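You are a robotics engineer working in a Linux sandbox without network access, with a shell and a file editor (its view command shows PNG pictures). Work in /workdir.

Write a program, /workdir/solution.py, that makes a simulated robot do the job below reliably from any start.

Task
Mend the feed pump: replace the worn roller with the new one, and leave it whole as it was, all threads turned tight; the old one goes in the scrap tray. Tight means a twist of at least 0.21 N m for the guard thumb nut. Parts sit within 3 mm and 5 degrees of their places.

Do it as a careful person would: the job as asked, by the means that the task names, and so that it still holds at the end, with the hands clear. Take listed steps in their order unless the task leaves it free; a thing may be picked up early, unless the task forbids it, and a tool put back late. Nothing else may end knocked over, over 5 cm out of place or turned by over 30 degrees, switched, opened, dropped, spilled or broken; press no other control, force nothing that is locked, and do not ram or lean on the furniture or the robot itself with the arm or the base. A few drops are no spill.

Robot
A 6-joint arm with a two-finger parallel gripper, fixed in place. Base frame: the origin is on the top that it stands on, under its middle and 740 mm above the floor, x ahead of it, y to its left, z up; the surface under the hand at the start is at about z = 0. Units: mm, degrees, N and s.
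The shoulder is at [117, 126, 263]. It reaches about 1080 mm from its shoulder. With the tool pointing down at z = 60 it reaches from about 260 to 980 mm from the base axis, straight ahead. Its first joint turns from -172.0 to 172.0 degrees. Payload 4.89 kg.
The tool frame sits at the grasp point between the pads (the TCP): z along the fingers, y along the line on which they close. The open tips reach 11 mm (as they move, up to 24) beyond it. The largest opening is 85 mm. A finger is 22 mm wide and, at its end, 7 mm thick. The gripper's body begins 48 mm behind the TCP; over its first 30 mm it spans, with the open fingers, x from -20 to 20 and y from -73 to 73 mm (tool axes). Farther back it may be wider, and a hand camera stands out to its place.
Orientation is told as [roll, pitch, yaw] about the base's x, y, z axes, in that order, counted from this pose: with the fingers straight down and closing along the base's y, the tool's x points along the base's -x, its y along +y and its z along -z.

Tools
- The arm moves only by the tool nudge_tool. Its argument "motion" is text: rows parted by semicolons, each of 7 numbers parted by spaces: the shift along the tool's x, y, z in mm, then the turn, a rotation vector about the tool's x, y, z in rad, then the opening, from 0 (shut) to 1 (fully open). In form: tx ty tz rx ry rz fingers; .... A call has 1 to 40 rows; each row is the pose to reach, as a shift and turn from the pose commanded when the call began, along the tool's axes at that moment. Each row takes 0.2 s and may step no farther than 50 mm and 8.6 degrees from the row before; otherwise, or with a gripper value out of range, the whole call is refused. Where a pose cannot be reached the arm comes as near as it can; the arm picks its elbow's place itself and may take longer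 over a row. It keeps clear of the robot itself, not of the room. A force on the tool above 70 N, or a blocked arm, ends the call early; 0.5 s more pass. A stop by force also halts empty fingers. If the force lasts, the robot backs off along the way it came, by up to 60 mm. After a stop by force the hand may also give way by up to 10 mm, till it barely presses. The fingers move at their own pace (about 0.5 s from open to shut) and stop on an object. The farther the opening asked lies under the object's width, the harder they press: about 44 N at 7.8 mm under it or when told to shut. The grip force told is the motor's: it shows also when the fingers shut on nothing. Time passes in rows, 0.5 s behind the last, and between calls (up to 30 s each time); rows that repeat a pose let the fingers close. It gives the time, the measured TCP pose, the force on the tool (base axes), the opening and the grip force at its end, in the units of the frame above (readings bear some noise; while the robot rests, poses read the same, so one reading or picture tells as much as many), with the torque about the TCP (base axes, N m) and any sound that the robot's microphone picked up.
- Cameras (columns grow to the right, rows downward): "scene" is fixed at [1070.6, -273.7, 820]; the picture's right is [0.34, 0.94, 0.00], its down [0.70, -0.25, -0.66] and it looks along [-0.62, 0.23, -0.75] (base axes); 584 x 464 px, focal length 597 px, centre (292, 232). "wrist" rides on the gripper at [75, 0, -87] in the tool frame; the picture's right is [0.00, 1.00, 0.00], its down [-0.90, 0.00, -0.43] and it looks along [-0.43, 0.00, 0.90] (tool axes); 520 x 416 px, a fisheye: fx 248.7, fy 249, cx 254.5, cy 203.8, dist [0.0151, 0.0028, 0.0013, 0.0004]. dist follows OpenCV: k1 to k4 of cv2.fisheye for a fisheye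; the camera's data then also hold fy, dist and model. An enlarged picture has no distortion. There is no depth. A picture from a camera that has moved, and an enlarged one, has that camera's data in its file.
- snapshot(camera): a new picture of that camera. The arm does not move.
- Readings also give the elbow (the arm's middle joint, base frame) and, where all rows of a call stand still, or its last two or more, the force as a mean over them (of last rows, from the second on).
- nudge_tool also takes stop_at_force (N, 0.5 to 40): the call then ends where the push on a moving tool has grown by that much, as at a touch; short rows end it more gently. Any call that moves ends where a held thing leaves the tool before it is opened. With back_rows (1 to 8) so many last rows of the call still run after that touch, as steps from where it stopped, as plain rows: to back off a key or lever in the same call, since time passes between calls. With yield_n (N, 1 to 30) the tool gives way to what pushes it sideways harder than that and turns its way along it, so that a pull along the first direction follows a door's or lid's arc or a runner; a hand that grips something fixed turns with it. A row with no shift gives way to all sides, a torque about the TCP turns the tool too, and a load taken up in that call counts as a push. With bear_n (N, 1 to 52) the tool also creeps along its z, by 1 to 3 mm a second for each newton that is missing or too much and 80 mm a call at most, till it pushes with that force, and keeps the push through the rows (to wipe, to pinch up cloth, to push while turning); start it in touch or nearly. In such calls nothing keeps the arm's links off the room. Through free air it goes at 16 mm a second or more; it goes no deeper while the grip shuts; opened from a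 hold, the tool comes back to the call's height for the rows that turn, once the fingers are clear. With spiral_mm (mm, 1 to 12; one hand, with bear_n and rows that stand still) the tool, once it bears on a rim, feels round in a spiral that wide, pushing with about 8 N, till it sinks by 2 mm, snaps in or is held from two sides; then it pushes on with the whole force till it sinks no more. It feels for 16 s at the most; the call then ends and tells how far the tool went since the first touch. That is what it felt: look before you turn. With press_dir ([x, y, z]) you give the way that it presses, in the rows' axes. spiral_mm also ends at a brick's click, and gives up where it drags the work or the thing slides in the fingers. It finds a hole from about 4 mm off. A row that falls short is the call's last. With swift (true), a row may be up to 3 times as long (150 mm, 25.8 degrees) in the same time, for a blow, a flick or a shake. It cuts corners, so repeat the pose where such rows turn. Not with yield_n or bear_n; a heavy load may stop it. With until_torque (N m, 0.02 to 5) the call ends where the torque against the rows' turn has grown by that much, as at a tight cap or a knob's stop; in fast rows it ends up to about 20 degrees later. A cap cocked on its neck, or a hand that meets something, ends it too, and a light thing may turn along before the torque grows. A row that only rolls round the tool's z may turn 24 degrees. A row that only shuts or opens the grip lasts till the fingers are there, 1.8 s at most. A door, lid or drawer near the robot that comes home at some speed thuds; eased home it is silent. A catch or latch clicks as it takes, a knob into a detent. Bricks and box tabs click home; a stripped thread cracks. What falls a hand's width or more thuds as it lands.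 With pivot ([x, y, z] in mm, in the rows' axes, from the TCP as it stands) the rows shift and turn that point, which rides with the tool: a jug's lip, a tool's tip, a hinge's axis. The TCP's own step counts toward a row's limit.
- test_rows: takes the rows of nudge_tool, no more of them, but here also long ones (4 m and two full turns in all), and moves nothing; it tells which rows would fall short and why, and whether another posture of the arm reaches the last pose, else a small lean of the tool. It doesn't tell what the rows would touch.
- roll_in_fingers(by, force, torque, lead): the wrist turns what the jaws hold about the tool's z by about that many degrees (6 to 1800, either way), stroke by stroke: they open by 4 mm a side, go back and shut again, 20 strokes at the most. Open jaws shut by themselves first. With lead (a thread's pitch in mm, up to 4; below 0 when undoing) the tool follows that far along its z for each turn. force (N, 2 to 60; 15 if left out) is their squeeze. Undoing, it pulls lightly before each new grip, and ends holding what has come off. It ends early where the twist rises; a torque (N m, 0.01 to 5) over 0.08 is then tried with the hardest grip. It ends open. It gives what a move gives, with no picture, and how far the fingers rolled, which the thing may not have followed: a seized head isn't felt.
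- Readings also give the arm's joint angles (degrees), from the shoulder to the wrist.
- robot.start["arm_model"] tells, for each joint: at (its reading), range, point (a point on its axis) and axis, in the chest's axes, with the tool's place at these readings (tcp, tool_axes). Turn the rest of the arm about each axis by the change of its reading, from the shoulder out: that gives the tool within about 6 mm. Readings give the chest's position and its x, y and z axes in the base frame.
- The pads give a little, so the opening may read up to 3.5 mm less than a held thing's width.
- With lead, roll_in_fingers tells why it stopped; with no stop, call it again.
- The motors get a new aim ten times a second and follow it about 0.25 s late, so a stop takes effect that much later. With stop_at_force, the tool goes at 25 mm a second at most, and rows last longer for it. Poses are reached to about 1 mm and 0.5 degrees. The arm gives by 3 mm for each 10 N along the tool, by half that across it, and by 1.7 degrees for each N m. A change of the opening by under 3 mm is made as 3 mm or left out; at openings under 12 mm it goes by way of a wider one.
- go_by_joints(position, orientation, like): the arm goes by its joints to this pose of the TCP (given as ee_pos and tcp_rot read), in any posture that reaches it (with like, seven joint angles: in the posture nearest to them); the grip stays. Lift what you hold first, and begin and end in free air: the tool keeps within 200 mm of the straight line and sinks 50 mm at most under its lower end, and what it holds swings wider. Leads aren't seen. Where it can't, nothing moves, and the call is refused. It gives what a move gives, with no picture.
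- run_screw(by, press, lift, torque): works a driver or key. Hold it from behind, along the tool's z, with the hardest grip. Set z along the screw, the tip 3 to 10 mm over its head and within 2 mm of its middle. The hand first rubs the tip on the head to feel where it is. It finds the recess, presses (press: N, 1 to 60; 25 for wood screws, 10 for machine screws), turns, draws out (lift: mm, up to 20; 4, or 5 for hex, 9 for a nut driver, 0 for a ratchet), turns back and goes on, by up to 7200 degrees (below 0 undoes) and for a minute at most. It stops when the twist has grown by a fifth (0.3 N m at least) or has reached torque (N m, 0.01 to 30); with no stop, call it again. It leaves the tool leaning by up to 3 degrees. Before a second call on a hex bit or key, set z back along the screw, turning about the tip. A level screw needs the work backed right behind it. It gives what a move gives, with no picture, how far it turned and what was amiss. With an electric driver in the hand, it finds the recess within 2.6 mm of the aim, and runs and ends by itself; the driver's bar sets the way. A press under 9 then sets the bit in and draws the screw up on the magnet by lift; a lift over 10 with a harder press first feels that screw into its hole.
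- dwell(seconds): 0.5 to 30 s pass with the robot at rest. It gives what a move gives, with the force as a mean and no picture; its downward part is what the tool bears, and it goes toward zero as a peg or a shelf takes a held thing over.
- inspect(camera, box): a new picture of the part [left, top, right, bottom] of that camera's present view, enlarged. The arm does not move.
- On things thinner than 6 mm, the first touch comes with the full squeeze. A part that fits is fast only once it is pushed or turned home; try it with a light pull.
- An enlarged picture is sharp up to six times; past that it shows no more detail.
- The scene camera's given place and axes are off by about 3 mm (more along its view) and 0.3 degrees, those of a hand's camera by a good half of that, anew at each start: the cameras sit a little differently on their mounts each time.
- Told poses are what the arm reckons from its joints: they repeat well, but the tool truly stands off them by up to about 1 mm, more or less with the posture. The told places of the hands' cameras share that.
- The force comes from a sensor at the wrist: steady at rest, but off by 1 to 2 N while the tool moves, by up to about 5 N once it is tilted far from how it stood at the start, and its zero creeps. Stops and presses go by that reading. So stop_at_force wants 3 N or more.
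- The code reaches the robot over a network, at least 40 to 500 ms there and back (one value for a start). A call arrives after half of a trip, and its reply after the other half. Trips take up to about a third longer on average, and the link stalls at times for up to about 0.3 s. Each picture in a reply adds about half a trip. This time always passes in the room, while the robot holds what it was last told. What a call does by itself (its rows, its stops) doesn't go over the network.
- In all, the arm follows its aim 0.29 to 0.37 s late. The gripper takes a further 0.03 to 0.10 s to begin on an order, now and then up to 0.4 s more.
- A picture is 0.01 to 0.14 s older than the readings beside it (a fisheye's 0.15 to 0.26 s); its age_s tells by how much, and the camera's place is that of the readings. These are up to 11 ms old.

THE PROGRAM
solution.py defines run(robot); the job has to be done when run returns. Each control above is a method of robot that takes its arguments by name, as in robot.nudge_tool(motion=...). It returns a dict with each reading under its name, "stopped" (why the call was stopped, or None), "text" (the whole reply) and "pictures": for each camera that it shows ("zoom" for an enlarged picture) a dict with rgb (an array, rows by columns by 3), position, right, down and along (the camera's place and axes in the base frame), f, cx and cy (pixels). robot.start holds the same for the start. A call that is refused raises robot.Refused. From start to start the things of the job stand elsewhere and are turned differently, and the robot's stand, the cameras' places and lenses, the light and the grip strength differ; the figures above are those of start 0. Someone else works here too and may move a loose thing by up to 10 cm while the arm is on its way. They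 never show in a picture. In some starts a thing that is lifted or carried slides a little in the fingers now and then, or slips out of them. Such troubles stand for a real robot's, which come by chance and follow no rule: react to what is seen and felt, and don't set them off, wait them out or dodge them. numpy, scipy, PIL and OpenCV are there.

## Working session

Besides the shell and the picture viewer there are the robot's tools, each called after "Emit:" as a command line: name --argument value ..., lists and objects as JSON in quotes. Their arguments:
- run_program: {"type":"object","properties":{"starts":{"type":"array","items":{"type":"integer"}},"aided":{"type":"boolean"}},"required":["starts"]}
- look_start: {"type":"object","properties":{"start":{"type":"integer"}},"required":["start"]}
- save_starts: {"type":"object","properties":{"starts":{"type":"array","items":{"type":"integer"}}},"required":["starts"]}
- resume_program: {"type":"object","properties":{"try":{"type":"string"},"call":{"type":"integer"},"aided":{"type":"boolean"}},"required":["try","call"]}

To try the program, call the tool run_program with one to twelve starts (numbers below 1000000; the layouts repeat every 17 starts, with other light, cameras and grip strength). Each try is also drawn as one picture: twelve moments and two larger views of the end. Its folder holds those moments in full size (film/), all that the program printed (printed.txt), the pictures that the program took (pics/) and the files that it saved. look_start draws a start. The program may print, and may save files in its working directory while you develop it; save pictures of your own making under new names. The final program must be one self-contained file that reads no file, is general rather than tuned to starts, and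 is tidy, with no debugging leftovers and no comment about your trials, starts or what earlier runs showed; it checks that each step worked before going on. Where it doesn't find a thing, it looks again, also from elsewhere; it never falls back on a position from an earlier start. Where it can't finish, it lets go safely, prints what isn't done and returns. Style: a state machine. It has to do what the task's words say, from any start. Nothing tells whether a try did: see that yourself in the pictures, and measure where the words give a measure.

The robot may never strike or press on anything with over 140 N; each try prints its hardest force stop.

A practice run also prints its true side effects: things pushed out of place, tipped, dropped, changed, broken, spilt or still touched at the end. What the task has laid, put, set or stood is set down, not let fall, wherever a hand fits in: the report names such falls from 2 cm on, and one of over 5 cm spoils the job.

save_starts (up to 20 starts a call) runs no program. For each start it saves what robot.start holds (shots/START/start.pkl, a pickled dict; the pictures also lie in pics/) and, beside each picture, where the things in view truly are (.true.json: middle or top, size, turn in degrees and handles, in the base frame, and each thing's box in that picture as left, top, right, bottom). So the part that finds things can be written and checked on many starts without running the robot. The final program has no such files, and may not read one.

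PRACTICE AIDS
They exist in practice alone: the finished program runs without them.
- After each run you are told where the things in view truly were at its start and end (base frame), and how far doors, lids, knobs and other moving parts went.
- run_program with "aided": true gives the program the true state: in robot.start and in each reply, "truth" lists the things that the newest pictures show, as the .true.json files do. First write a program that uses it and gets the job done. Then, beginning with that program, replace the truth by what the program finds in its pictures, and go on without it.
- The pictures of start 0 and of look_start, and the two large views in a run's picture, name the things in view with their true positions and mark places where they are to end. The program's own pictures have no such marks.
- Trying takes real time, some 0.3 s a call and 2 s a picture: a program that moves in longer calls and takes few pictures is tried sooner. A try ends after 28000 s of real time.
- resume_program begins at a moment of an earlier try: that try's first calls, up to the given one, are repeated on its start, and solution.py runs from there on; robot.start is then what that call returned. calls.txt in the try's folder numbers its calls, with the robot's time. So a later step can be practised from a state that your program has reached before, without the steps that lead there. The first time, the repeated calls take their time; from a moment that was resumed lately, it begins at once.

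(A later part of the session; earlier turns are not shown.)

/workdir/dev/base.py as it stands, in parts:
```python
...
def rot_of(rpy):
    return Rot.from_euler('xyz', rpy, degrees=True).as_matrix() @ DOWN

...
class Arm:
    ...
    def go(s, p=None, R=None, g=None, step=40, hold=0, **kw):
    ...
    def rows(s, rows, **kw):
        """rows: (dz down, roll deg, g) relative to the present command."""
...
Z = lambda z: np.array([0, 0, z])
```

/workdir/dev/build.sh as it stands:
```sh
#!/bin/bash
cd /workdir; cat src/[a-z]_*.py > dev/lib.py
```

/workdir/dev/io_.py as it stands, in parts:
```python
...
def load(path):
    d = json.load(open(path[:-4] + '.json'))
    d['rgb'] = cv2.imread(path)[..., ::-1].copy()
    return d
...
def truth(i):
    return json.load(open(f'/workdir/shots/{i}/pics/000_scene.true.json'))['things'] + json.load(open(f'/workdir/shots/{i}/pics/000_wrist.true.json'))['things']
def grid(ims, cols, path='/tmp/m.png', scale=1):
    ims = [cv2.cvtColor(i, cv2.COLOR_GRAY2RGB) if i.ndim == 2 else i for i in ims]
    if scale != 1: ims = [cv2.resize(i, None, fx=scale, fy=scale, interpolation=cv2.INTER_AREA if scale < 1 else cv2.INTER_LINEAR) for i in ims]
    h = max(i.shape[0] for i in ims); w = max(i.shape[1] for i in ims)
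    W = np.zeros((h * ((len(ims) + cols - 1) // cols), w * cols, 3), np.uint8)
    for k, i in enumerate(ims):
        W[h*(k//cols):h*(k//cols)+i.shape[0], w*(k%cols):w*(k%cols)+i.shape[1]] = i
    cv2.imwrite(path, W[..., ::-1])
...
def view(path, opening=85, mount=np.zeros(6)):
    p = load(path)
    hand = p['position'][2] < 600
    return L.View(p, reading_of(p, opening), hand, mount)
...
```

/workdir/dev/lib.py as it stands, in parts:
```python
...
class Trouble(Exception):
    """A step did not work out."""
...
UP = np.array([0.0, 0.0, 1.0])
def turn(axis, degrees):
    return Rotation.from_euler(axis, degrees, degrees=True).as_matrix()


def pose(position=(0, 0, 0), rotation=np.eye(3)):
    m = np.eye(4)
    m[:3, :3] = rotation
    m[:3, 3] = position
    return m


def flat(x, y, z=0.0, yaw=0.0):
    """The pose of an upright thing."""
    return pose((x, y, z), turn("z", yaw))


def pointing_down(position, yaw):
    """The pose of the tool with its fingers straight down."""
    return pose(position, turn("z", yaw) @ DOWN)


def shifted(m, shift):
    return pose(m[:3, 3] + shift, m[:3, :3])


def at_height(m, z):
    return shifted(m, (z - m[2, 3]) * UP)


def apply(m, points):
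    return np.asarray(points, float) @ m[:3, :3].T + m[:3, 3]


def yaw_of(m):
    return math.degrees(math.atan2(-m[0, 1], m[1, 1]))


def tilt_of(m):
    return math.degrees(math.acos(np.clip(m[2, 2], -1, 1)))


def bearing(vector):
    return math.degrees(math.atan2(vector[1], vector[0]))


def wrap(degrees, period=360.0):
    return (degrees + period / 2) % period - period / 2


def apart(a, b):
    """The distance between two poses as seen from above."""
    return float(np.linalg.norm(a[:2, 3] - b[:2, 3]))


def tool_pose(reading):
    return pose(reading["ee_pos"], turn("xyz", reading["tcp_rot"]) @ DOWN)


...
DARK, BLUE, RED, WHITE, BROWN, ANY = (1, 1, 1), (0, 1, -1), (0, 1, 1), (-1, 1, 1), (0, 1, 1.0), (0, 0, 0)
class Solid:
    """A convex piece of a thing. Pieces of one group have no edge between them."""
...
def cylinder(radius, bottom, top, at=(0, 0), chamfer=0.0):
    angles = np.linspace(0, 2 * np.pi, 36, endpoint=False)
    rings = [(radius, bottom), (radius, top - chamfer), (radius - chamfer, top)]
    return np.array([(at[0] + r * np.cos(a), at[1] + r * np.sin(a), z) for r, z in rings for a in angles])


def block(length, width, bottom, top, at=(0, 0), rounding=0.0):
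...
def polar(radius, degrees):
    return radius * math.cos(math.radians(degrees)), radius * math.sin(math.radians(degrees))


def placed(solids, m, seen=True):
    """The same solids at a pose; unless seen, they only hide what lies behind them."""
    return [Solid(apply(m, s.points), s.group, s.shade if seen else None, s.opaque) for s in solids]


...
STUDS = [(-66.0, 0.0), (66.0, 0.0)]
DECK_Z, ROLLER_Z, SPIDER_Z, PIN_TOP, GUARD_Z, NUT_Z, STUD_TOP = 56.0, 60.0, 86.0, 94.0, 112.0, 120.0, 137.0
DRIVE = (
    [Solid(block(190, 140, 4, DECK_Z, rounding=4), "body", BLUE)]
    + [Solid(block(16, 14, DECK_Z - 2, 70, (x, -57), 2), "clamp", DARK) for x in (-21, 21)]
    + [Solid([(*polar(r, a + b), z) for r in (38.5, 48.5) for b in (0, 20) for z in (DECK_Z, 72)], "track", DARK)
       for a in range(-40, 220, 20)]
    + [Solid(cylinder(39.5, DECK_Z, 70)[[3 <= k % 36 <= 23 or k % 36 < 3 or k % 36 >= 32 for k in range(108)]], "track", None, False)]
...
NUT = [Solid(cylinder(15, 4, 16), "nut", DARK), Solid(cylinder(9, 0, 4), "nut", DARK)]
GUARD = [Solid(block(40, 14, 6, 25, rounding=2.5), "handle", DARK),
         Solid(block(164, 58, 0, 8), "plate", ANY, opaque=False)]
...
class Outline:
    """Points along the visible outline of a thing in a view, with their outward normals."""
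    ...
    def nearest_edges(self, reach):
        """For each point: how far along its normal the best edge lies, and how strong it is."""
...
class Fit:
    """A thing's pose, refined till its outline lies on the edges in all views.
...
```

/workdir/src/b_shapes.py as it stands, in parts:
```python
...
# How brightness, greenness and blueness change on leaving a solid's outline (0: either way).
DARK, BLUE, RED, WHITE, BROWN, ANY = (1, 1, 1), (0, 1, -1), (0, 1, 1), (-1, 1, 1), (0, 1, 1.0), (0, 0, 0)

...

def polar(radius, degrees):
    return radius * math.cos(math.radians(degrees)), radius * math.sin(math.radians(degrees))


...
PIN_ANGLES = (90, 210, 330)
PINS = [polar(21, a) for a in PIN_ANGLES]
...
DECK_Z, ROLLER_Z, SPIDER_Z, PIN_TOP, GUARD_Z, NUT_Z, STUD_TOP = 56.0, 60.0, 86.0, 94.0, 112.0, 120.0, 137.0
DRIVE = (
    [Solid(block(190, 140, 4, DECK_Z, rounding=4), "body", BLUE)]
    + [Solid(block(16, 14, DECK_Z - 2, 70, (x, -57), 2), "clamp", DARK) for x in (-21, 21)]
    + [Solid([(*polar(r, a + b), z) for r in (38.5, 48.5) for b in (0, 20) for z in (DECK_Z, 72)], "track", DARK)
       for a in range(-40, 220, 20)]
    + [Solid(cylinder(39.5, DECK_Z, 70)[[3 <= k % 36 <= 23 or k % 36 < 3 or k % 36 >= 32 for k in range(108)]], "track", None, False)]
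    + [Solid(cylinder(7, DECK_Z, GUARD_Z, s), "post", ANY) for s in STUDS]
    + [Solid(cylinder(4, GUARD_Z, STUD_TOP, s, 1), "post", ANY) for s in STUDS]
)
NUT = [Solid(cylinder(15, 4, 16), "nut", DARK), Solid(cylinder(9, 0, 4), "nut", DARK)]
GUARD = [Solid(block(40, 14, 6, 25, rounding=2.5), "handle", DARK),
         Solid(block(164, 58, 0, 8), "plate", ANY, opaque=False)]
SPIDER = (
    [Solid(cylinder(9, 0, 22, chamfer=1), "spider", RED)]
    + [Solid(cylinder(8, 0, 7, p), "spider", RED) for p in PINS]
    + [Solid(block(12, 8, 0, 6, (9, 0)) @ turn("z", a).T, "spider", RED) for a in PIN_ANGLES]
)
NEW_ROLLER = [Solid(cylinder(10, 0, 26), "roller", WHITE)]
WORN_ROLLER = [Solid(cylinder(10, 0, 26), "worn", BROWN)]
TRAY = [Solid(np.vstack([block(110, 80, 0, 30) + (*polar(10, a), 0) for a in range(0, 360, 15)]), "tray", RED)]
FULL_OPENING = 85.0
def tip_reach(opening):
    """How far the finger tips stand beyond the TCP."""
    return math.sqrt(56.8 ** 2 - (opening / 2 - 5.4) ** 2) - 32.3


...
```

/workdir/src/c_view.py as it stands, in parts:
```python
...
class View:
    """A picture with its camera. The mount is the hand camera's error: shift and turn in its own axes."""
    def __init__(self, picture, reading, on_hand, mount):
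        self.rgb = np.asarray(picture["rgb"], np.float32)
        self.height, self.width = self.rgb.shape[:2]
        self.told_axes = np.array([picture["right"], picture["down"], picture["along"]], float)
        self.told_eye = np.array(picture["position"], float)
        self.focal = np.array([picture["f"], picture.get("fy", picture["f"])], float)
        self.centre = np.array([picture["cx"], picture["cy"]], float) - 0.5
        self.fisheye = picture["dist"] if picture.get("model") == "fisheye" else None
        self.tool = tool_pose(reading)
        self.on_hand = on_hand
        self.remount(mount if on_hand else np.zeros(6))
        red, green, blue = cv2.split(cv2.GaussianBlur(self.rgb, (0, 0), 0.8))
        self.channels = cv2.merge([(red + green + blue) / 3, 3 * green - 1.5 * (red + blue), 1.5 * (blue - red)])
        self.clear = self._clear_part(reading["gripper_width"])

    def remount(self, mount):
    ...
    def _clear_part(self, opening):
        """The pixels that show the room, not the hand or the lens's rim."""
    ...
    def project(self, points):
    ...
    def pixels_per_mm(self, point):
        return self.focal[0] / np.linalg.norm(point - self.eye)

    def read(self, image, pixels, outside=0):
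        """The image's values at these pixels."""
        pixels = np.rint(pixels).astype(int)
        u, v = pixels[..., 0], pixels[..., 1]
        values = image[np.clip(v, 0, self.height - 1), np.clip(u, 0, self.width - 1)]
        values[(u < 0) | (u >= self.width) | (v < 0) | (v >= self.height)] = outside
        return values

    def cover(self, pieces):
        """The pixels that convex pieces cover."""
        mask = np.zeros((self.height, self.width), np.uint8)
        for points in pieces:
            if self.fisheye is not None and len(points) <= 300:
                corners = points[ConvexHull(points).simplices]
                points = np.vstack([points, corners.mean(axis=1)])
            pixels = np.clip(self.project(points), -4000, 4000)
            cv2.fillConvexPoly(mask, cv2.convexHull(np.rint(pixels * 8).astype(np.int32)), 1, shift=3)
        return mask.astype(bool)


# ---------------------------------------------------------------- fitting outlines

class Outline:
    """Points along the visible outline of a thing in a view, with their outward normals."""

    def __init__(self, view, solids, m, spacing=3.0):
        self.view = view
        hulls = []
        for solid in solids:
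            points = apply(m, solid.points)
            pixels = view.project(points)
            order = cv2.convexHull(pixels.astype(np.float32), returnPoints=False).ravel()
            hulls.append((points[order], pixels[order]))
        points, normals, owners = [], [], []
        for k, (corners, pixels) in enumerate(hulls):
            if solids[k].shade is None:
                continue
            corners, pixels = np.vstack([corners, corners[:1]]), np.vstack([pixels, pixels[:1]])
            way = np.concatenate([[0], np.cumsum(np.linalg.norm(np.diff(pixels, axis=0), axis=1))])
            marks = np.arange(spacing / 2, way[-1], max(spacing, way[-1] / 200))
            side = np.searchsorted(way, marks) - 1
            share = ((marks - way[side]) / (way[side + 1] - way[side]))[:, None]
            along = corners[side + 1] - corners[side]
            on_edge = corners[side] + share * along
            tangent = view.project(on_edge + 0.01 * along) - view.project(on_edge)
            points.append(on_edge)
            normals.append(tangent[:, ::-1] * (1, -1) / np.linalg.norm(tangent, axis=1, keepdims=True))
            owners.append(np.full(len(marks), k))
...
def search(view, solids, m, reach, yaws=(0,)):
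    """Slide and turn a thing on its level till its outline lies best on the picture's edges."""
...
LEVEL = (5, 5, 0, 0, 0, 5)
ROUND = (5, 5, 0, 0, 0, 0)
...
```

View /tmp/m.png

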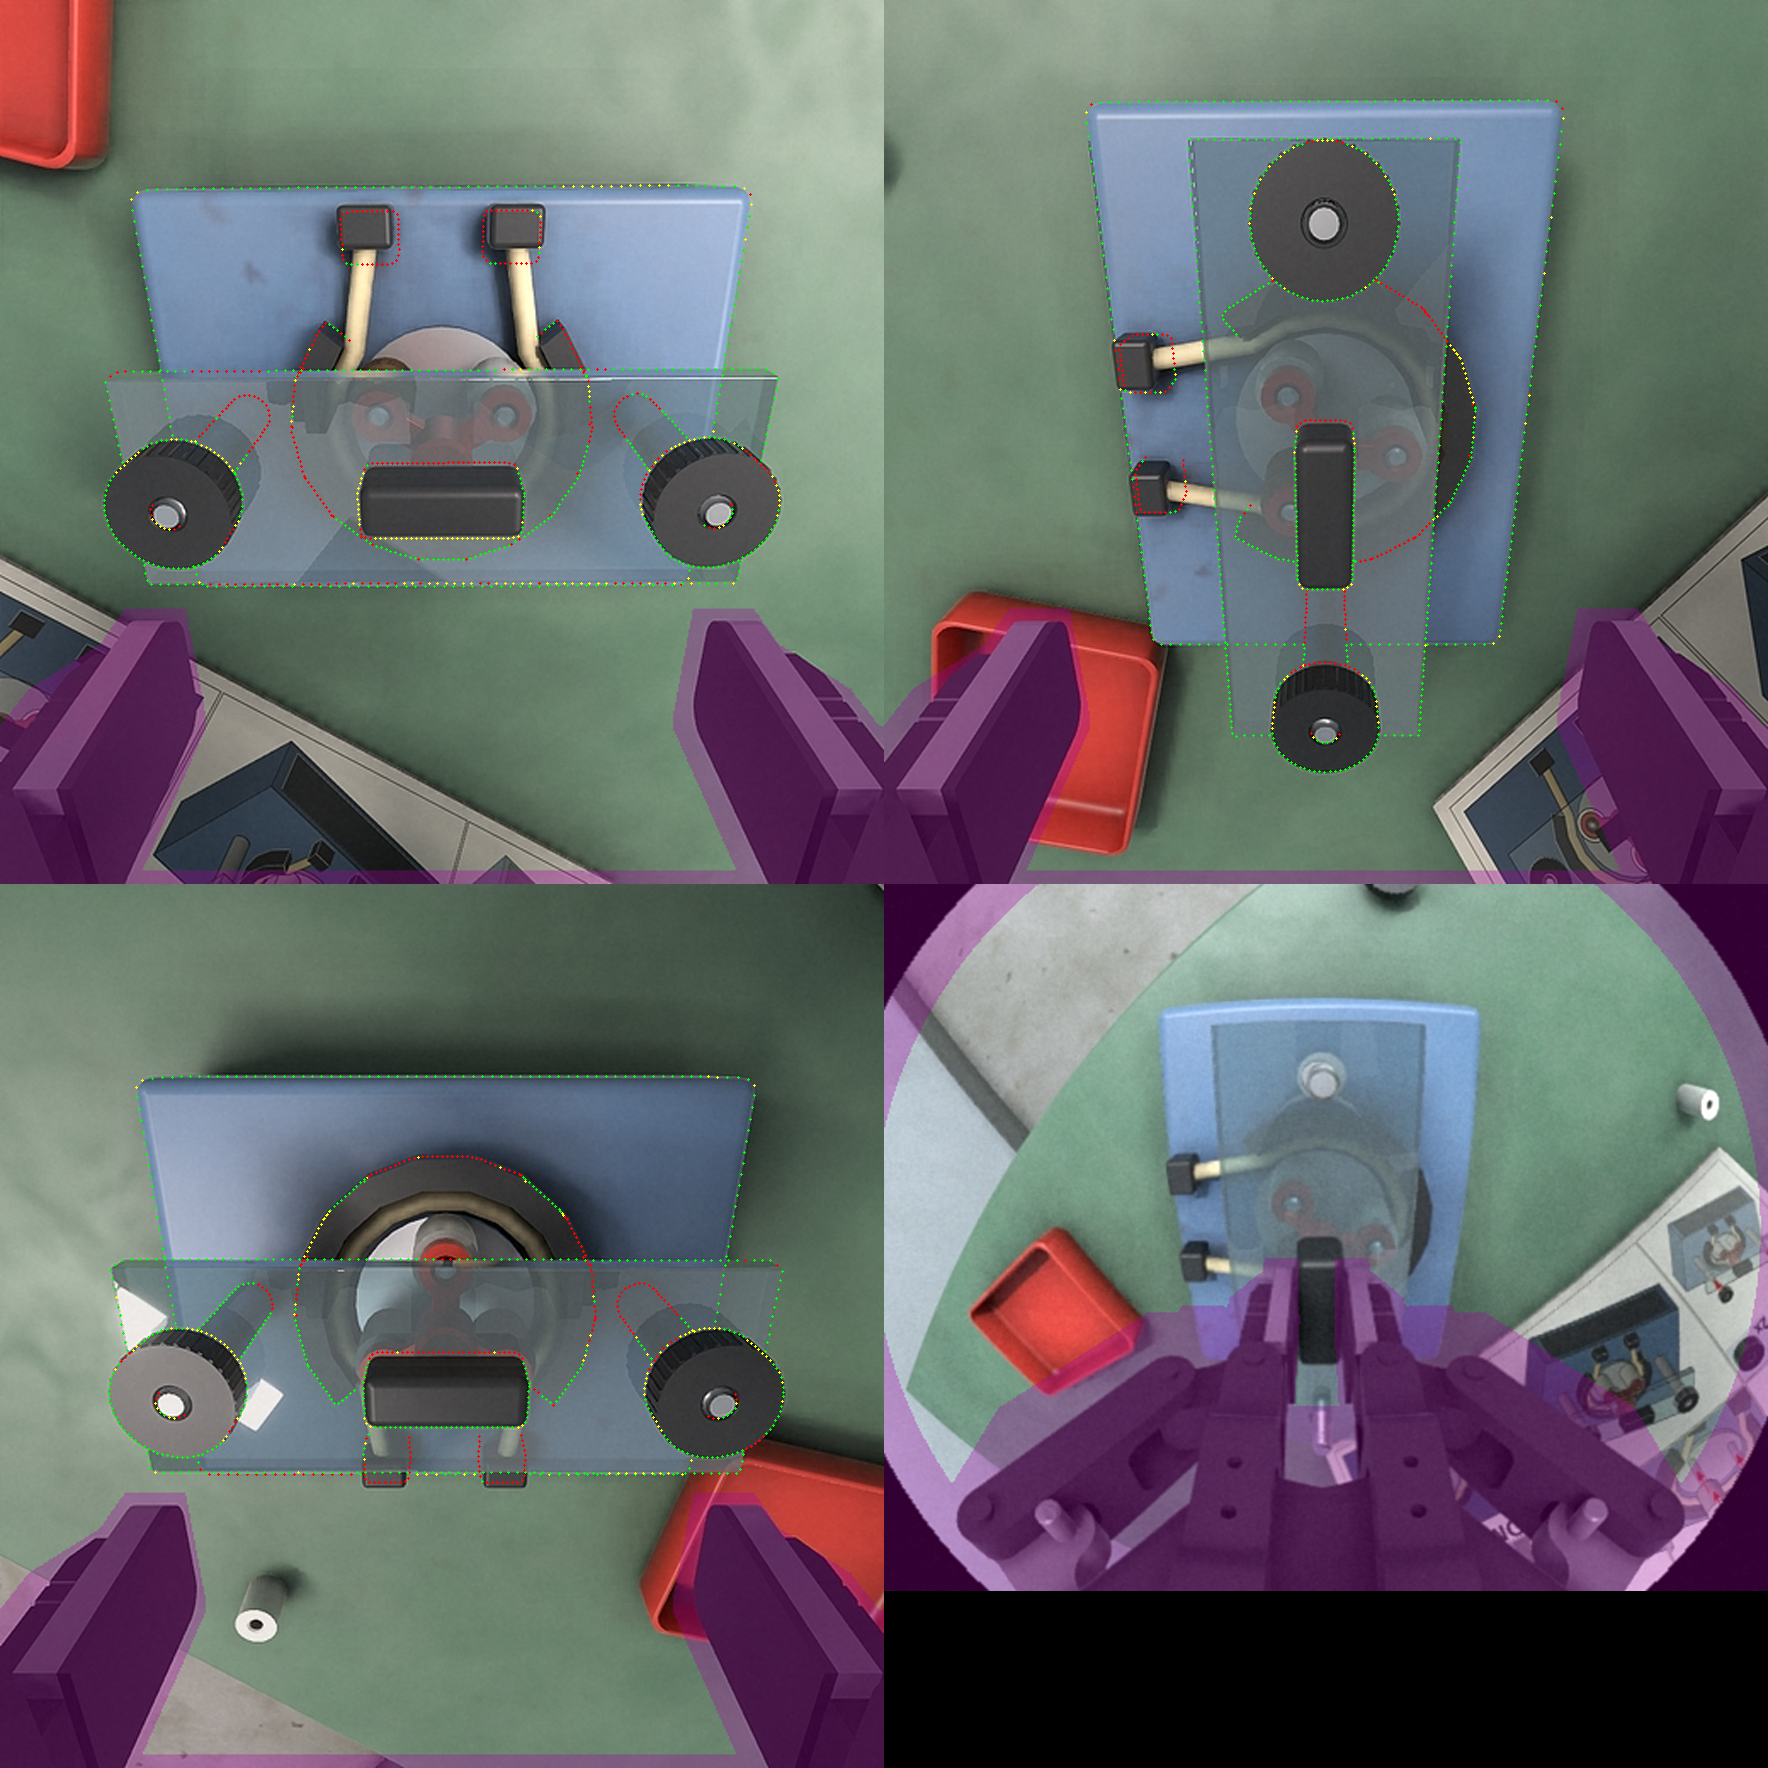

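```bash
cd /workdir; cat > dev/dims.py <<'EOF'
import sys,time; sys.path.insert(0,'dev')
from io_ import *
from lib import *
D=dict(bl=190,bw=140,bz0=4,bz=56,br=5, cl=16,cw=13,cx=22,cy=-59,cz=70,cr=2, tr=48.5,tz=72, nr=15,nz0=4.5,nz1=16,nc=0.01, hl=40,hw=14,hz0=8,hz1=25,hr=2.5, pl=164,pw=58,pz0=0,pz1=8)
G=dict(b='body',c='clamp',t='track',n='nut',h='handle',p='plate')
def model(d):
    S=[Solid(block(d['bl'],d['bw'],d['bz0'],d['bz'],rounding=d['br']),'body',BLUE)]
    S+=[Solid(block(d['cl'],d['cw'],d['bz'],d['cz'],(x*d['cx'],d['cy']),d['cr']),'clamp',DARK) for x in(-1,1)]
    S+=[Solid([(*polar(r,a+b),z) for r in(38.5,d['tr']) for b in(0,20) for z in(d['bz'],d['tz'])],'track',DARK) for a in range(-40,220,20)]
    S+=[Solid(cylinder(39.5,56,70),'track',None,False)]
    S+=[Solid(cylinder(d['nr'],120+d['nz0'],120+d['nz1'],s,d['nc']),'nut',DARK) for s in STUDS]
    S+=[Solid(block(d['hl'],d['hw'],112+d['hz0'],112+d['hz1'],rounding=d['hr']),'handle',DARK),Solid(block(d['pl'],d['pw'],112+d['pz0'],112+d['pz1']),'plate',ANY,True)]
    return S
data=[]
for i in (0,1,3,5,6,10,12,14):
    d=[t for t in truth(i) if t['name']=='feed pump drive'][0]
    m=flat(*d['centre'][:2],0,d['yaw'])
    vs=[view(f) for f in sorted(glob.glob(f'runs/007_start{i}/pics/*zoom.png'))]
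    f=Fit(vs,model(D),m,mount=np.zeros(6),reaches=(8,6,4,3,2,2)); data.append([vs,f.pose,f.mount])
def cost(d,g):
    S=model(d)
    for s in S:
        if s.group!=g and not(g=='body' and s.group=='clamp'): s.shade=None
    c=[]
    for vs,m,_ in data:
        for v in vs:
            o=Outline(v,S,m,2.0)
            if len(o.points)==0: continue
            off,st=o.nearest_edges(3)
            c.append(np.where(st>0.025,1-np.exp(-(off/1.0)**2),1))
    return np.concatenate(c).mean()
for step in (1,.5,.5,.25,.25,.12):
    for k in D:
        if k in ('nz1',): continue
        g=G[k[0]]
        c0=cost(D,g)
        for sg in (1,-1):
            moved=False
            while True:
                d=dict(D);d[k]+=sg*step
                if k in('nc','hr','cr','br') and d[k]<0: break
                c=cost(d,g)
                if c<c0-2e-4: D,c0,moved=d,c,True
                else: break
            if moved: break
    for e in data:
        f=Fit(e[0],model(D),e[1],mount=e[2],reaches=(2,2));e[1],e[2]=f.pose,f.mount
    print(step,{k:round(v,2) for k,v in D.items()},{g:round(cost(D,g),2) for g in G.values()},flush=True)
print(np.array([np.r_[e[2][:3],np.degrees(e[2][3:])] for e in data]).round(2))
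EOF
timeout 570 python3 dev/dims.py | sed 's/np.float64//g'
```

```text
1 {'bl': 190, 'bw': 140, 'bz0': 3, 'bz': 56, 'br': 5, 'cl': 16, 'cw': 14, 'cx': 22, 'cy': -59, 'cz': 71, 'cr': 2, 'tr': 48.5, 'tz': 74, 'nr': 15, 'nz0': 4.5, 'nz1': 16, 'nc': 0.01, 'hl': 39, 'hw': 14, 'hz0': 8, 'hz1': 24, 'hr': 2.5, 'pl': 164, 'pw': 58, 'pz0': 0, 'pz1': 8} {'body': (0.23), 'clamp': (0.34), 'track': (0.5), 'nut': (0.19), 'handle': (0.24), 'plate': (0.2)}
0.5 {'bl': 190, 'bw': 140, 'bz0': 3, 'bz': 56, 'br': 5, 'cl': 15.5, 'cw': 14, 'cx': 22, 'cy': -59, 'cz': 71, 'cr': 2, 'tr': 49.0, 'tz': 71.5, 'nr': 15, 'nz0': 5.0, 'nz1': 16, 'nc': 0.01, 'hl': 39.5, 'hw': 14, 'hz0': 8.5, 'hz1': 24, 'hr': 2.5, 'pl': 164, 'pw': 58, 'pz0': 0, 'pz1': 7.5} {'body': (0.22), 'clamp': (0.33), 'track': (0.35), 'nut': (0.16), 'handle': (0.14), 'plate': (0.19)}
0.5 {'bl': 190, 'bw': 140, 'bz0': 3, 'bz': 56, 'br': 5, 'cl': 15.5, 'cw': 14, 'cx': 22, 'cy': -59, 'cz': 71, 'cr': 2, 'tr': 49.0, 'tz': 71.5, 'nr': 15, 'nz0': 5.0, 'nz1': 16, 'nc': 0.01, 'hl': 39.5, 'hw': 14, 'hz0': 8.5, 'hz1': 24, 'hr': 2.5, 'pl': 164, 'pw': 58, 'pz0': 0, 'pz1': 7.5} {'body': (0.22), 'clamp': (0.33), 'track': (0.35), 'nut': (0.16), 'handle': (0.14), 'plate': (0.19)}
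0.25 {'bl': 190, 'bw': 140, 'bz0': 3, 'bz': 56, 'br': 5, 'cl': 15.75, 'cw': 13.75, 'cx': 22, 'cy': -59, 'cz': 71.25, 'cr': 2, 'tr': 49.0, 'tz': 71.75, 'nr': 15, 'nz0': 5.0, 'nz1': 16, 'nc': 0.01, 'hl': 39.75, 'hw': 13.75, 'hz0': 8.25, 'hz1': 24.5, 'hr': 2.75, 'pl': 164, 'pw': 58, 'pz0': 0.25, 'pz1': 7.75} {'body': (0.22), 'clamp': (0.32), 'track': (0.34), 'nut': (0.15), 'handle': (0.08), 'plate': (0.18)}
0.25 {'bl': 190, 'bw': 140, 'bz0': 3, 'bz': 56, 'br': 5, 'cl': 15.75, 'cw': 13.75, 'cx': 22, 'cy': -59, 'cz': 71.25, 'cr': 2, 'tr': 49.0, 'tz': 71.75, 'nr': 15, 'nz0': 5.0, 'nz1': 16, 'nc': 0.01, 'hl': 39.75, 'hw': 13.75, 'hz0': 8.0, 'hz1': 24.75, 'hr': 2.75, 'pl': 164, 'pw': 58, 'pz0': 0.5, 'pz1': 7.75} {'body': (0.22), 'clamp': (0.31), 'track': (0.34), 'nut': (0.15), 'handle': (0.07), 'plate': (0.18)}
0.12 {'bl': 190, 'bw': 140, 'bz0': 3, 'bz': 56, 'br': 5, 'cl': 15.75, 'cw': 13.75, 'cx': 22, 'cy': -59, 'cz': 71.13, 'cr': 2, 'tr': 49.0, 'tz': 71.75, 'nr': 15, 'nz0': 5.0, 'nz1': 16, 'nc': 0.01, 'hl': 39.75, 'hw': 13.63, 'hz0': 8.0, 'hz1': 24.87, 'hr': 2.75, 'pl': 164, 'pw': 58, 'pz0': 0.5, 'pz1': 7.75} {'body': (0.22), 'clamp': (0.31), 'track': (0.35), 'nut': (0.15), 'handle': (0.07), 'plate': (0.18)}
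[[ 0.81  0.89  0.05  0.15 -0.08 -0.06]
 [-0.46  1.86  1.25  0.14 -0.15 -0.07]
 [ 0.56  1.7  -4.15  0.11 -0.02 -0.02]
 [-0.67  0.6  -1.76 -0.    0.05  0.04]
 [-0.24  0.06 -4.26  0.01 -0.09 -0.04]
 [-0.42 -0.48 -0.9  -0.06 -0.03 -0.02]
 [-0.78  1.35  1.79  0.17 -0.13 -0.06]
 [-0.5   0.15  2.07 -0.02  0.09  0.05]]
```

```bash
cd /workdir; python3 - <<'EOF'
import re
s=open('src/b_shapes.py').read()
s=s.replace('block(190, 140, 4, DECK_Z, rounding=4)','block(190, 140, 3, DECK_Z, rounding=5)')
s=s.replace('block(16, 14, DECK_Z - 2, 70, (x, -57), 2), "clamp", DARK) for x in (-21, 21)','block(16, 14, DECK_Z, 71.3, (x, -59), 2), "clamp", DARK) for x in (-22, 22)')
s=s.replace('(38.5, 48.5)','(38.5, 49)')
s=s.replace('''    + [Solid(cylinder(39.5, DECK_Z, 70)[[3 <= k % 36 <= 23 or k % 36 < 3 or k % 36 >= 32 for k in range(108)]], "track", None, False)]
''','''    + [Solid(cylinder(39.5, DECK_Z, 70), "track", opaque=False)]
''')
s=s.replace('cylinder(15, 4, 16), "nut", DARK), Solid(cylinder(9, 0, 4)','cylinder(15, 5, 16), "nut", DARK), Solid(cylinder(9, 0, 5)')
s=s.replace('block(40, 14, 6, 25, rounding=2.5)','block(39.8, 13.8, 8, 24.9, rounding=2.8)')
open('src/b_shapes.py','w').write(s)
EOF
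dev/build.sh; cat dev/base.py > solution.py; cat >> solution.py <<'EOF'

def run(robot):
    a = Arm(robot)
    c = np.array([569.6, -152.8, 0]); yaw = 50
    def show(tag):
        l = a.last
        print(tag, 'err', (np.array(l['ee_pos']) - a.p).round(2), np.degrees(Rot.from_matrix(rot_of(l['tcp_rot']) @ a.R.T).as_rotvec()).round(2), l['contact_force'], l['clock'])
    def pic():
        robot.inspect(camera='wrist', box=[130, 60, 380, 310])
    a.go(c + Z(205), rot_of([0, 0, yaw]), step=50); show('arrive'); pic()
    for k in range(3):
        a.go(); show('zero')
    pic()
    for ax in (0, 1):
        for d in (.3, .3, .3, -.3, -.3, -.3):
            a.go(a.p + d * np.eye(3)[ax]); show('step%d %.1f' % (ax, d))
        pic()
    for d in (-10, -10, -10, 10, 10, 10):
        a.go(a.p + Z(d)); show('z %d' % d); pic()
    for d in (90, 90, -90, -90):
        a.rows([(0, d * k / 4, 1) for k in range(1, 5)]); show('roll %d' % d); pic()
    for d in (-6, -6, -6):
        a.go(a.p + Z(d), step=2, stop_at_force=4); show('slow z %d' % d)
    a.go(a.p + Z(18)); show('up')
    for k in range(2):
        a.go(a.p + [-150, 0, 0], step=50); show('far'); a.go(a.p + [150, 0, 0], step=50); show('back'); pic()
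    for box in ([130, 60, 380, 310], [190, 20, 320, 150], [210, 30, 297, 117]):
        robot.inspect(camera='wrist', box=box)
    robot.snapshot(camera='wrist')
EOF
```

```text
(no output)
```

Emit:
run_program --starts '[2]'

```text
start 2: the program ran to its end; ended at 52 s after 54 calls; force stops 0; side effects: none; picture: runs/008_start2/film.png
truly, at the start (base frame, mm): feed pump drive middle [570.0, -153.0, 69.0], turned 50.0 degrees; roller middle [554.0, -139.0, 73.0], turned 50.0 degrees; roller middle [567.0, -173.0, 73.0], turned 50.0 degrees; roller middle [326.0, -37.0, 13.0], turned 36.0 degrees; rotor spider middle [566.0, -149.0, 97.0], turned 50.0 degrees; rotor guard middle [570.0, -153.0, 125.0], turned 50.0 degrees; guard thumb nut middle [528.0, -203.0, 128.0], turned 50.0 degrees; guard thumb nut middle [612.0, -102.0, 128.0], turned 50.0 degrees; worn roller middle [590.0, -145.0, 73.0], turned 50.0 degrees; scrap tray inside top [793.0, -205.0, 4.0], turned -7.0 degrees; feed pump leaflet middle [512.0, 127.0, 133.0], turned 4.0 degrees
truly, at the end (base frame, mm): feed pump drive middle [570.0, -153.0, 69.0], turned 50.0 degrees; roller middle [554.0, -139.0, 73.0], turned 50.0 degrees; roller middle [567.0, -173.0, 73.0], turned 50.0 degrees; roller middle [326.0, -37.0, 13.0], turned 36.0 degrees; rotor spider middle [566.0, -149.0, 97.0], turned 50.0 degrees; rotor guard middle [570.0, -153.0, 125.0], turned 50.0 degrees; guard thumb nut middle [528.0, -203.0, 128.0], turned 50.0 degrees; guard thumb nut middle [612.0, -102.0, 128.0], turned 50.0 degrees; worn roller middle [590.0, -145.0, 73.0], turned 50.0 degrees; scrap tray inside top [793.0, -205.0, 4.0], turned -7.0 degrees; scrap tray middle [793.0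, -205.0, 15.0], turned -7.0 degrees; feed pump leaflet middle [512.0, 127.0, 133.0], turned 4.0 degrees
arrive err [-0.3  0.3 -0.1] [0.28 0.03 0.2 ] [-0.7, 0.8, 0.1] 2.2
zero err [-0.2  0.5 -0. ] [0.21 0.09 0.1 ] [-0.7, 0.7, 0.3] 3.8
zero err [-0.2  0.5 -0.1] [0.21 0.09 0.1 ] [-0.9, 0.8, 0.4] 4.9
zero err [-0.2  0.5 -0.1] [0.21 0.09 0.1 ] [-0.8, 0.8, 0.0] 6.0
step0 0.3 err [-0.5  0.5 -0.1] [0.21 0.09 0.1 ] [-0.8, 1.2, 0.0] 7.5
step0 0.3 err [-0.8  0.5 -0.1] [0.21 0.09 0.1 ] [-0.6, 0.7, 0.6] 8.6
step0 0.3 err [-0.1  0.2 -0. ] [0.21 0.09 0.1 ] [-0.9, 0.4, 0.0] 9.7
step0 -0.3 err [ 0.1  0.3 -0. ] [0.21 0.09 0.1 ] [-1.0, 0.6, 0.5] 10.8
step0 -0.3 err [-0.2  0.5  0.1] [0.21 0.09 0.1 ] [-1.0, 0.2, 0.1] 11.9
step0 -0.3 err [0.1 0.5 0.2] [0.21 0.09 0.1 ] [-0.8, 0.7, 0.2] 13.0
step1 0.3 err [0.1 0.2 0.2] [0.21 0.09 0.1 ] [-0.7, 0.2, 0.1] 14.5
step1 0.3 err [ 0.1 -0.1  0.2] [0.21 0.09 0.1 ] [-1.0, 0.0, 0.2] 15.7
step1 0.3 err [ 0.1 -0.4  0.2] [0.21 0.09 0.1 ] [-0.9, 0.5, 0.4] 16.8
step1 -0.3 err [ 0.1 -0.1  0.2] [0.21 0.09 0.1 ] [-1.1, 0.5, 0.2] 17.9
step1 -0.3 err [0.1 0.2 0.2] [0.21 0.09 0.1 ] [-0.8, 0.4, 0.2] 19.1
step1 -0.3 err [0.1 0.5 0.2] [0.21 0.09 0.1 ] [-0.8, 0.4, 0.0] 20.1
z -10 err [0.1 0.4 0.6] [0.21 0.09 0.1 ] [-0.8, 0.2, 0.4] 21.6
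z -10 err [0.1 0.3 0.7] [0.21 0.09 0.1 ] [-0.8, 0.1, 0.8] 23.1
z -10 err [-0.2  0.5 -0.2] [0.21 0.09 0.1 ] [-0.6, 0.6, 1.2] 24.6
z 10 err [0.  0.3 0.4] [0.14 0.01 0.1 ] [-1.5, 0.7, -0.4] 26.1
z 10 err [-0.3  0.6  0.6] [0.21 0.09 0.1 ] [-0.2, 0.2, -0.2] 27.5
z 10 err [-0.3  0.7  0.3] [0.21 0.09 0.1 ] [-1.0, 0.0, -0.6] 29.0
roll 90 err [0.1 0.3 0.2] [ 0.01 -0.14 -0.1 ] [-1.5, -0.3, -0.8] 31.1
roll 90 err [0.2 0.2 0.1] [-0.08  0.06 -0.1 ] [-1.0, 0.5, 0.0] 33.2
roll -90 err [ 0.   0.3 -0.1] [ 0.01 -0.14  0.1 ] [-1.1, 0.9, 1.0] 35.3
roll -90 err [0.  0.3 0.5] [-0.14 -0.01  0.  ] [-1.0, 0.6, -0.4] 37.3
slow z -6 err [0.  0.1 0.5] [-0.14 -0.01 -0.2 ] [-0.4, 0.4, 0.1] 39.2
slow z -6 err [-0.1  0.2  0.2] [-0.14 -0.01 -0.2 ] [-0.4, 0.5, -0.2] 40.7
slow z -6 err [0.1 0.  0.3] [-0.14 -0.01 -0.2 ] [-0.4, 0.8, 0.5] 42.2
up err [-0.4  0.4  0.1] [-0.14 -0.01 -0.2 ] [-0.6, 0.4, -0.8] 43.3
far err [-0.1  0.4 -0.1] [-0.12 -0.29 -0.2 ] [-0.6, 0.3, 0.3] 44.8
back err [-0.5  0.2 -0.3] [-0.09  0.21 -0.2 ] [-1.2, -0.9, 0.5] 46.3
far err [-0.5  0.3 -0. ] [-0.04 -0.36 -0.2 ] [-0.6, -0.6, 0.5] 48.2
back err [-0.3  0.5 -0.4] [-0.09  0.21 -0.2 ] [-1.9, 0.6, -0.2] 49.7
```

```bash
cd /workdir; R=$(ls -d runs/* | tail -1); head -14 $R/printed.txt; cat > /tmp/t.py <<EOF
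import sys,time; sys.path.insert(0,'dev')
from io_ import *
from lib import *
ASM=DRIVE+placed(GUARD,flat(0,0,GUARD_Z))+sum([placed(NUT,flat(*s,NUT_Z)) for s in STUDS],[])
fs=sorted(glob.glob('$R/pics/*zoom.png'))
vs=[view(f) for f in fs]
f=Fit(vs[:14],ASM,flat(569.6,-152.8,0,50),mount=np.zeros(6),reaches=(8,6,4,3,2,2))
print(f.pose[:3,3],yaw_of(f.pose),f.mount[:3].round(2),np.degrees(f.mount[3:]).round(2))
for p in fs+sorted(glob.glob('$R/pics/*wrist.png'))[1:]:
    v=view(p,85,f.mount)
    g=Fit([v],ASM,f.pose,(5,5,0,0,0,5)); h=Fit([v],ASM,f.pose,(5,5,5,0,0,5))
    print(p[-12:],round(v.focal[0]),round(yaw_of(v.tool)),(g.pose-f.pose)[:3,3].round(2),round(yaw_of(g.pose)-yaw_of(f.pose),2),round(g.match,2),(h.pose-f.pose)[:3,3].round(2))
EOF
python3 /tmp/t.py
```

```text
arrive err [-0.3  0.3 -0.1] [0.28 0.03 0.2 ] [-0.7, 0.8, 0.1] 2.2
zero err [-0.2  0.5 -0. ] [0.21 0.09 0.1 ] [-0.7, 0.7, 0.3] 3.8
zero err [-0.2  0.5 -0.1] [0.21 0.09 0.1 ] [-0.9, 0.8, 0.4] 4.9
zero err [-0.2  0.5 -0.1] [0.21 0.09 0.1 ] [-0.8, 0.8, 0.0] 6.0
step0 0.3 err [-0.5  0.5 -0.1] [0.21 0.09 0.1 ] [-0.8, 1.2, 0.0] 7.5
step0 0.3 err [-0.8  0.5 -0.1] [0.21 0.09 0.1 ] [-0.6, 0.7, 0.6] 8.6
step0 0.3 err [-0.1  0.2 -0. ] [0.21 0.09 0.1 ] [-0.9, 0.4, 0.0] 9.7
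step0 -0.3 err [ 0.1  0.3 -0. ] [0.21 0.09 0.1 ] [-1.0, 0.6, 0.5] 10.8
step0 -0.3 err [-0.2  0.5  0.1] [0.21 0.09 0.1 ] [-1.0, 0.2, 0.1] 11.9
step0 -0.3 err [0.1 0.5 0.2] [0.21 0.09 0.1 ] [-0.8, 0.7, 0.2] 13.0
step1 0.3 err [0.1 0.2 0.2] [0.21 0.09 0.1 ] [-0.7, 0.2, 0.1] 14.5
step1 0.3 err [ 0.1 -0.1  0.2] [0.21 0.09 0.1 ] [-1.0, 0.0, 0.2] 15.7
step1 0.3 err [ 0.1 -0.4  0.2] [0.21 0.09 0.1 ] [-0.9, 0.5, 0.4] 16.8
step1 -0.3 err [ 0.1 -0.1  0.2] [0.21 0.09 0.1 ] [-1.1, 0.5, 0.2] 17.9
[ 570.82536918 -153.18884907    0.        ] 50.34502666363178 [-0.85  0.83 -1.82] [ 0.07 -0.07  0.01]
002_zoom.png 418 50 [-0.03  0.02  0.  ] -0.03 0.89 [-0.03  0.02 -0.02]
007_zoom.png 418 50 [-0.05 -0.    0.  ] 0.0 0.9 [-0.05  0.   -0.01]
015_zoom.png 418 50 [-0.06 -0.01  0.  ] 0.01 0.9 [-0.05 -0.   -0.06]
023_zoom.png 418 50 [-0.05 -0.02  0.  ] 0.0 0.9 [-0.05 -0.01 -0.06]
025_zoom.png 418 50 [ 0.12 -0.14  0.  ] 0.01 0.9 [ 0.11 -0.16  0.17]
028_zoom.png 418 50 [0.07 0.04 0.  ] 0.01 0.91 [0.07 0.04 0.02]
030_zoom.png 418 50 [-0.09 -0.07  0.  ] 0.01 0.9 [-0.1  -0.08  0.06]
032_zoom.png 418 50 [0.12 0.07 0.  ] 0.03 0.91 [ 0.13  0.08 -0.09]
034_zoom.png 418 50 [-0.06  0.08  0.  ] 0.03 0.91 [-0.07  0.07  0.11]
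037_zoom.png 418 50 [ 0.   -0.07  0.  ] 0.0 0.89 [ 0.01 -0.06 -0.08]
039_zoom.png 418 -40 [ 0.27 -0.18  0.  ] 0.04 0.86 [ 0.26 -0.17  0.02]
041_zoom.png 418 -130 [0.01 0.36 0.  ] 0.06 0.86 [-0.02  0.32 -0.3 ]
044_zoom.png 418 -40 [ 0.13 -0.04  0.  ] -0.06 0.86 [ 0.17 -0.08 -0.18]
046_zoom.png 418 50 [-0.12 -0.02  0.  ] -0.06 0.89 [-0.11 -0.01 -0.11]
055_zoom.png 418 50 [0.34 0.19 0.  ] 0.03 0.9 [0.32 0.17 0.14]
058_zoom.png 418 50 [0.35 0.17 0.  ] 0.03 0.89 [0.33 0.15 0.15]
059_zoom.png 418 50 [0.14 0.11 0.  ] 0.02 0.89 [0.14 0.11 0.05]
060_zoom.png 738 50 [0.15 0.12 0.  ] 0.02 0.78 [0.16 0.12 0.18]
061_zoom.png 1089 50 [0.15 0.05 0.  ] 0.02 0.8 [ 0.14  0.04 -0.2 ]
62_wrist.png 249 50 [ 0.21 -0.11  0.  ] -0.02 0.94 [ 0.21 -0.11 -0.04]
```

```bash
cd /workdir; python3 - <<'EOF'
s=open('src/b_shapes.py').read()
s=s.replace("DARK, BLUE, RED, WHITE, BROWN, ANY = (1, 1, 1), (0, 1, -1), (0, 1, 1), (-1, 1, 1), (0, 1, 1.0), (0, 0, 0)",
"DARK, BLUE, WARM, WHITE, ANY = (1, 1, 1), (0, 1, -1), (0, 1, 1), (-1, 1, 1), (0, 0, 0)")
s=s.replace('", RED)','", WARM)').replace('", BROWN)','", WARM)')
s=s.replace('''def polar(''','''def mark(radius, z, at=(0, 0)):
    """A circle on a flat face, such as the mouth of a bore."""
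    return Solid(cylinder(radius, z, z + 0.02, at), "mark %g" % radius, ANY, opaque=False)


def polar(''')
s=s.replace('Solid(cylinder(9, 0, 5), "nut", DARK)]','Solid(cylinder(9, 0, 5), "nut", DARK), mark(4.7, 16)]')
s=s.replace('"roller", WHITE)]','"roller", WHITE), mark(3.7, 26)]').replace('"worn", WARM)]','"worn", WARM), mark(3.7, 26)]')
open('src/b_shapes.py','w').write(s)
s=open('src/c_view.py').read()
s=s.replace('''        self.clear = self._clear_part(reading["gripper_width"])
''','''        self.clear = self._clear_part(reading["gripper_width"])
''')
s=s.replace('''        return mask.astype(bool)

''','''        return mask.astype(bool)

    def hide(self, solids, m):
        """Leave out what the opaque solids of a thing cover."""
        self.clear &= ~grown(self.cover([apply(m, s.points) for s in solids if s.opaque]), 4)

    def colours(self):
        """Masks of the colours that matter here; the green mat sets the white balance."""
        red, green, blue = cv2.split(np.log(cv2.GaussianBlur(self.rgb, (0, 0), 1.0) + 8))
        greenness, blueness, light = green - (red + blue) / 2, blue - red, (red + green + blue) / 3
        sample = self.clear & (greenness > 0.13)
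        if sample.sum() < 200:
            sample = self.clear
        greenness += 0.19 - np.median(greenness[sample])
        blueness += 0.11 - np.median(blueness[sample])
        mat = (greenness > 0.11) & (np.abs(blueness - 0.11) < 0.2)
        share = cv2.blur(mat.astype(np.float32), (41, 41))
        light -= np.where(share > 0.05, cv2.blur(light * mat, (41, 41)) / (share + 1e-6), np.median(light[sample]))
        plain = ~mat & (np.abs(blueness) < 0.25)
        masks = {"mat": mat, "blue": ~mat & (blueness > 0.24), "red": (blueness < -0.4) & (greenness < -0.15),
                 "brown": (blueness < -0.35) & (greenness >= -0.15), "dark": plain & (light < -0.25),
                 "white": plain & (light > -0.25)}
        return {name: mask & self.clear for name, mask in masks.items()}


def grown(mask, by):
    disc = cv2.getStructuringElement(cv2.MORPH_ELLIPSE, (2 * by + 1, 2 * by + 1))
    return cv2.dilate(mask.astype(np.uint8), disc).astype(bool)

''',1)
open('src/c_view.py','w').write(s)
EOF
cat > src/d_things.py <<'EOF'
# ---------------------------------------------------------------- the things and the bench

class Thing:
    """Something on the bench: its shape, how to spot it, and where it was last seen."""

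    def __init__(self, name, solids, colour, area, period):
        self.name, self.solids, self.colour, self.area = name, solids, colour, area
        self.period = period  # it looks the same when turned this far; 0 for round things
        self.pose = None
        points = np.vstack([s.points for s in solids])
        self.radius = float(np.hypot(points[:, 0], points[:, 1]).max())
        self.height = float(points[:, 2].max())

    def pieces(self, m=None):
        return [apply(self.pose if m is None else m, s.points) for s in self.solids]


class Part(Thing):
    """A thing that is taken off the pump or put on it."""

    def __init__(self, name, solids, colour, area, period, seat, width, grip_height, grip_yaws, travel):
        super().__init__(name, solids, colour, area, period)
        self.seat = seat  # its pose on the pump, in the pump's frame
        self.width = width  # between the fingers
        self.grip_height = grip_height  # of the TCP over its foot
        self.grip_yaws = grip_yaws  # of the tool, in its own frame
        self.travel = travel  # how far the pins or studs reach over its foot
        self.fitted = True


def make_parts():
    any_way = tuple(range(0, 360, 15))
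    nuts = [Part("thumb nut %d" % (k + 1), NUT, "dark", (350, 1500), 0, flat(*stud, NUT_Z), 30, 28, any_way,
                 STUD_TOP - NUT_Z) for k, stud in enumerate(STUDS)]
    guard = Part("guard", GUARD, "dark", (250, 1500), 180, flat(0, 0, GUARD_Z), 14, 36, (0, 180),
                 STUD_TOP - GUARD_Z)
    spider = Part("spider", SPIDER, "red", (450, 2200), 120, flat(0, 0, SPIDER_Z), 18, 34.5, (-90, 30, 150),
                  PIN_TOP - SPIDER_Z)
    worn, new = (Part(name, solids, colour, (120, 1100), 0, None, 20, 38.5, any_way, PIN_TOP - ROLLER_Z)
                 for name, solids, colour in (("worn roller", WORN_ROLLER, "brown"),
                                              ("new roller", NEW_ROLLER, "white")))
    new.fitted = False
    return nuts, guard, spider, worn, new


class Bench:
    """A map of the bench from above: where the mat is bare, and how high things stand."""

    CELL = 3.0
    CORNER = np.array([-150.0, -1050.0])
    SHAPE = (700, 420)
    LEVELS = (0, 12, 35, 60, 80, 100, 145)
    TALL = 300.0

    def __init__(self):
        rows, columns = np.indices(self.SHAPE)
        self.places = self.CORNER + self.CELL * np.stack([columns, rows], axis=2)
        self.bare = np.zeros(self.SHAPE, bool)
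        self.taken = np.zeros(self.SHAPE, bool)

    def read(self, image, points):
        cells = np.rint((np.asarray(points)[..., :2] - self.CORNER) / self.CELL).astype(int)
        return image[np.clip(cells[..., 1], 0, self.SHAPE[0] - 1), np.clip(cells[..., 0], 0, self.SHAPE[1] - 1)]

    def pixels(self, view, z):
        return view.project(np.dstack([self.places, np.full(self.SHAPE, z)]))

    def footprint(self, points):
        mask = np.zeros(self.SHAPE, np.uint8)
        cells = np.rint((points[:, :2] - self.CORNER) / self.CELL).astype(np.int32)
        return cv2.fillConvexPoly(mask, cv2.convexHull(cells), 1).astype(bool)

    @staticmethod
    def covered(view, things):
        pieces = [piece for thing in things for piece in thing.pieces()]
        return grown(view.cover(pieces), 2 if view.on_hand else 5)

    def observe(self, views, things, around=None):
        """Enter what these views show, over all the bench or only around one place."""
        bare, other = np.zeros(self.SHAPE, bool), np.zeros(self.SHAPE, bool)
        for view in views:
            mat, pixels = view.colours()["mat"], self.pixels(view, 0)
            bare |= view.read(mat, pixels)
            other |= view.read(view.clear & ~mat & ~self.covered(view, things), pixels)
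        if around is None:
            self.bare, self.taken = bare, other & ~bare
        else:
            seen = (bare | other) & (np.linalg.norm(self.places - around[:2], axis=2) < 110)
            self.bare[seen], self.taken[seen] = bare[seen], ~bare[seen]

    def top(self):
        """The bench top: the hull of the mat that was seen."""
        pieces, count = ndimage.label(ndimage.binary_opening(self.bare, iterations=3))
        sizes = np.bincount(pieces.ravel())[1:]
        if not count:
            raise Trouble("the bench is not in view")
        return self.footprint(self.places[np.isin(pieces, 1 + np.flatnonzero(sizes > 0.2 * sizes.max()))])

    def blobs(self, view, thing, known, z):
        """Places (x, y, yaw) that show a patch of a thing's colour and size, with mat around it."""
        colours, pixels = view.colours(), self.pixels(view, z)
        hidden = self.covered(view, known) | ~view.clear
        patch = view.read(colours[thing.colour] & ~hidden, pixels)
        mat, hidden = view.read(colours["mat"], pixels), view.read(hidden, pixels, outside=True)
        labels, _ = ndimage.label(ndimage.binary_closing(patch, iterations=1 + int(thing.radius > 100)))
        found = []
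        for k, box in enumerate(ndimage.find_objects(labels), 1):
            box = tuple(slice(max(s.start - 8, 0), s.stop + 8) for s in box)
            blob = labels[box] == k
            area = blob.sum() * self.CELL ** 2
            if not thing.area[0] <= area <= thing.area[1]:
                continue
            ring = grown(ndimage.binary_fill_holes(blob), 7) & ~grown(ndimage.binary_fill_holes(blob), 2) & ~hidden[box]
            share = mat[box][ring].sum() / (ring.sum() + 1)
            if share > 0.35 or thing.name == "guard":
                (x, y), _, yaw = cv2.minAreaRect(self.places[box][blob].astype(np.float32))
                found.append((share, (x, y, yaw)))
        return [place for _, place in sorted(found, reverse=True)]

    def heights(self, things):
        """How high things stand on the bench; whatever is big and unknown counts as tall."""
        strange = ndimage.binary_opening(self.taken & ndimage.binary_erosion(self.top(), iterations=4))
        labels, _ = ndimage.label(strange)
        heights = np.where(np.bincount(labels.ravel())[labels] * self.CELL ** 2 > 3000, self.TALL, 30.0) * strange
        heights[np.linalg.norm(self.places, axis=2) < 200] = 100
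        for thing in things:
            for piece in thing.pieces():
                heights = np.maximum(heights, self.footprint(piece) * piece[:, 2].max())
        return heights

    def room(self, things):
        """For each level: how far each place is from anything that stands higher."""
        heights = self.heights(things)
        return [(ndimage.distance_transform_edt(heights <= z) - ndimage.distance_transform_edt(heights > z))
                * self.CELL for z in self.LEVELS]

    def clearance(self, room, points):
        """The least room beside a body's points (... x n x 3)."""
        level = np.clip(np.searchsorted(self.LEVELS, points[..., 2] - 2, side="right") - 1, 0, None)
        return np.choose(level, [self.read(r, points) for r in room]).min(axis=-1)


def hand_rim(opening):
    """Points around the underside of the hand and its camera, in the tool frame."""
    inner, tip = opening / 2, tip_reach(opening)
    points = [(x, side * y, z) for side in (-1, 1) for half, y, z in (
        (11, inner, tip), (11, inner + 8, tip), (8, inner + 16, tip - 16), (19, inner + 30, tip - 36),
        (20, max(inner + 32, 60), -40), (20, 73, -55)) for x in (-half, 0, half)]
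    points += [(x, y, -74) for x in (55, 85, 112) for y in (-25, 0, 25)]
    points += [(*polar(radius, a), z) for radius, z in ((45, -75), (65, -110)) for a in range(0, 360, 30)]
    return np.array(points, float)


EOF
cat > src/e_arm.py <<'EOF'
# ---------------------------------------------------------------- the arm

class Dropped(Trouble):
    """The held part has left the fingers."""


WRIST_LIMIT = 162.0
ROWS_PER_CALL = 40


class Arm:
    """Moves the tool along rows of absolute poses and takes the pictures."""

    def __init__(self, robot):
        self.robot, self.reading = robot, robot.start
        self.aim = self.tool
        self.opening = min(self.reading["gripper_width"], FULL_OPENING)
        self.mount = np.zeros(6)
        self.lens = View(robot.start["pictures"]["wrist"], robot.start, True, self.mount)
        model = robot.start["arm_model"]
        self.foot = np.add(robot.start["chest position"], model["point"][0])
        self.sidestep = float(np.dot(model["axis"][1], np.subtract(model["tcp"], model["point"][0])))
        self.wrist_zero = 0.0
        self.wrist_zero = self.wrist - self.wrist_at(self.tool)

    @property
    def tool(self):
        return tool_pose(self.reading)

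    @property
    def wrist(self):
        return self.reading["joint angles"][-1]

    @property
    def force(self):
        return np.array(self.reading["contact_force"], float)

    @property
    def twist(self):
        return self.reading["ft_torque"][2]

    @property
    def width(self):
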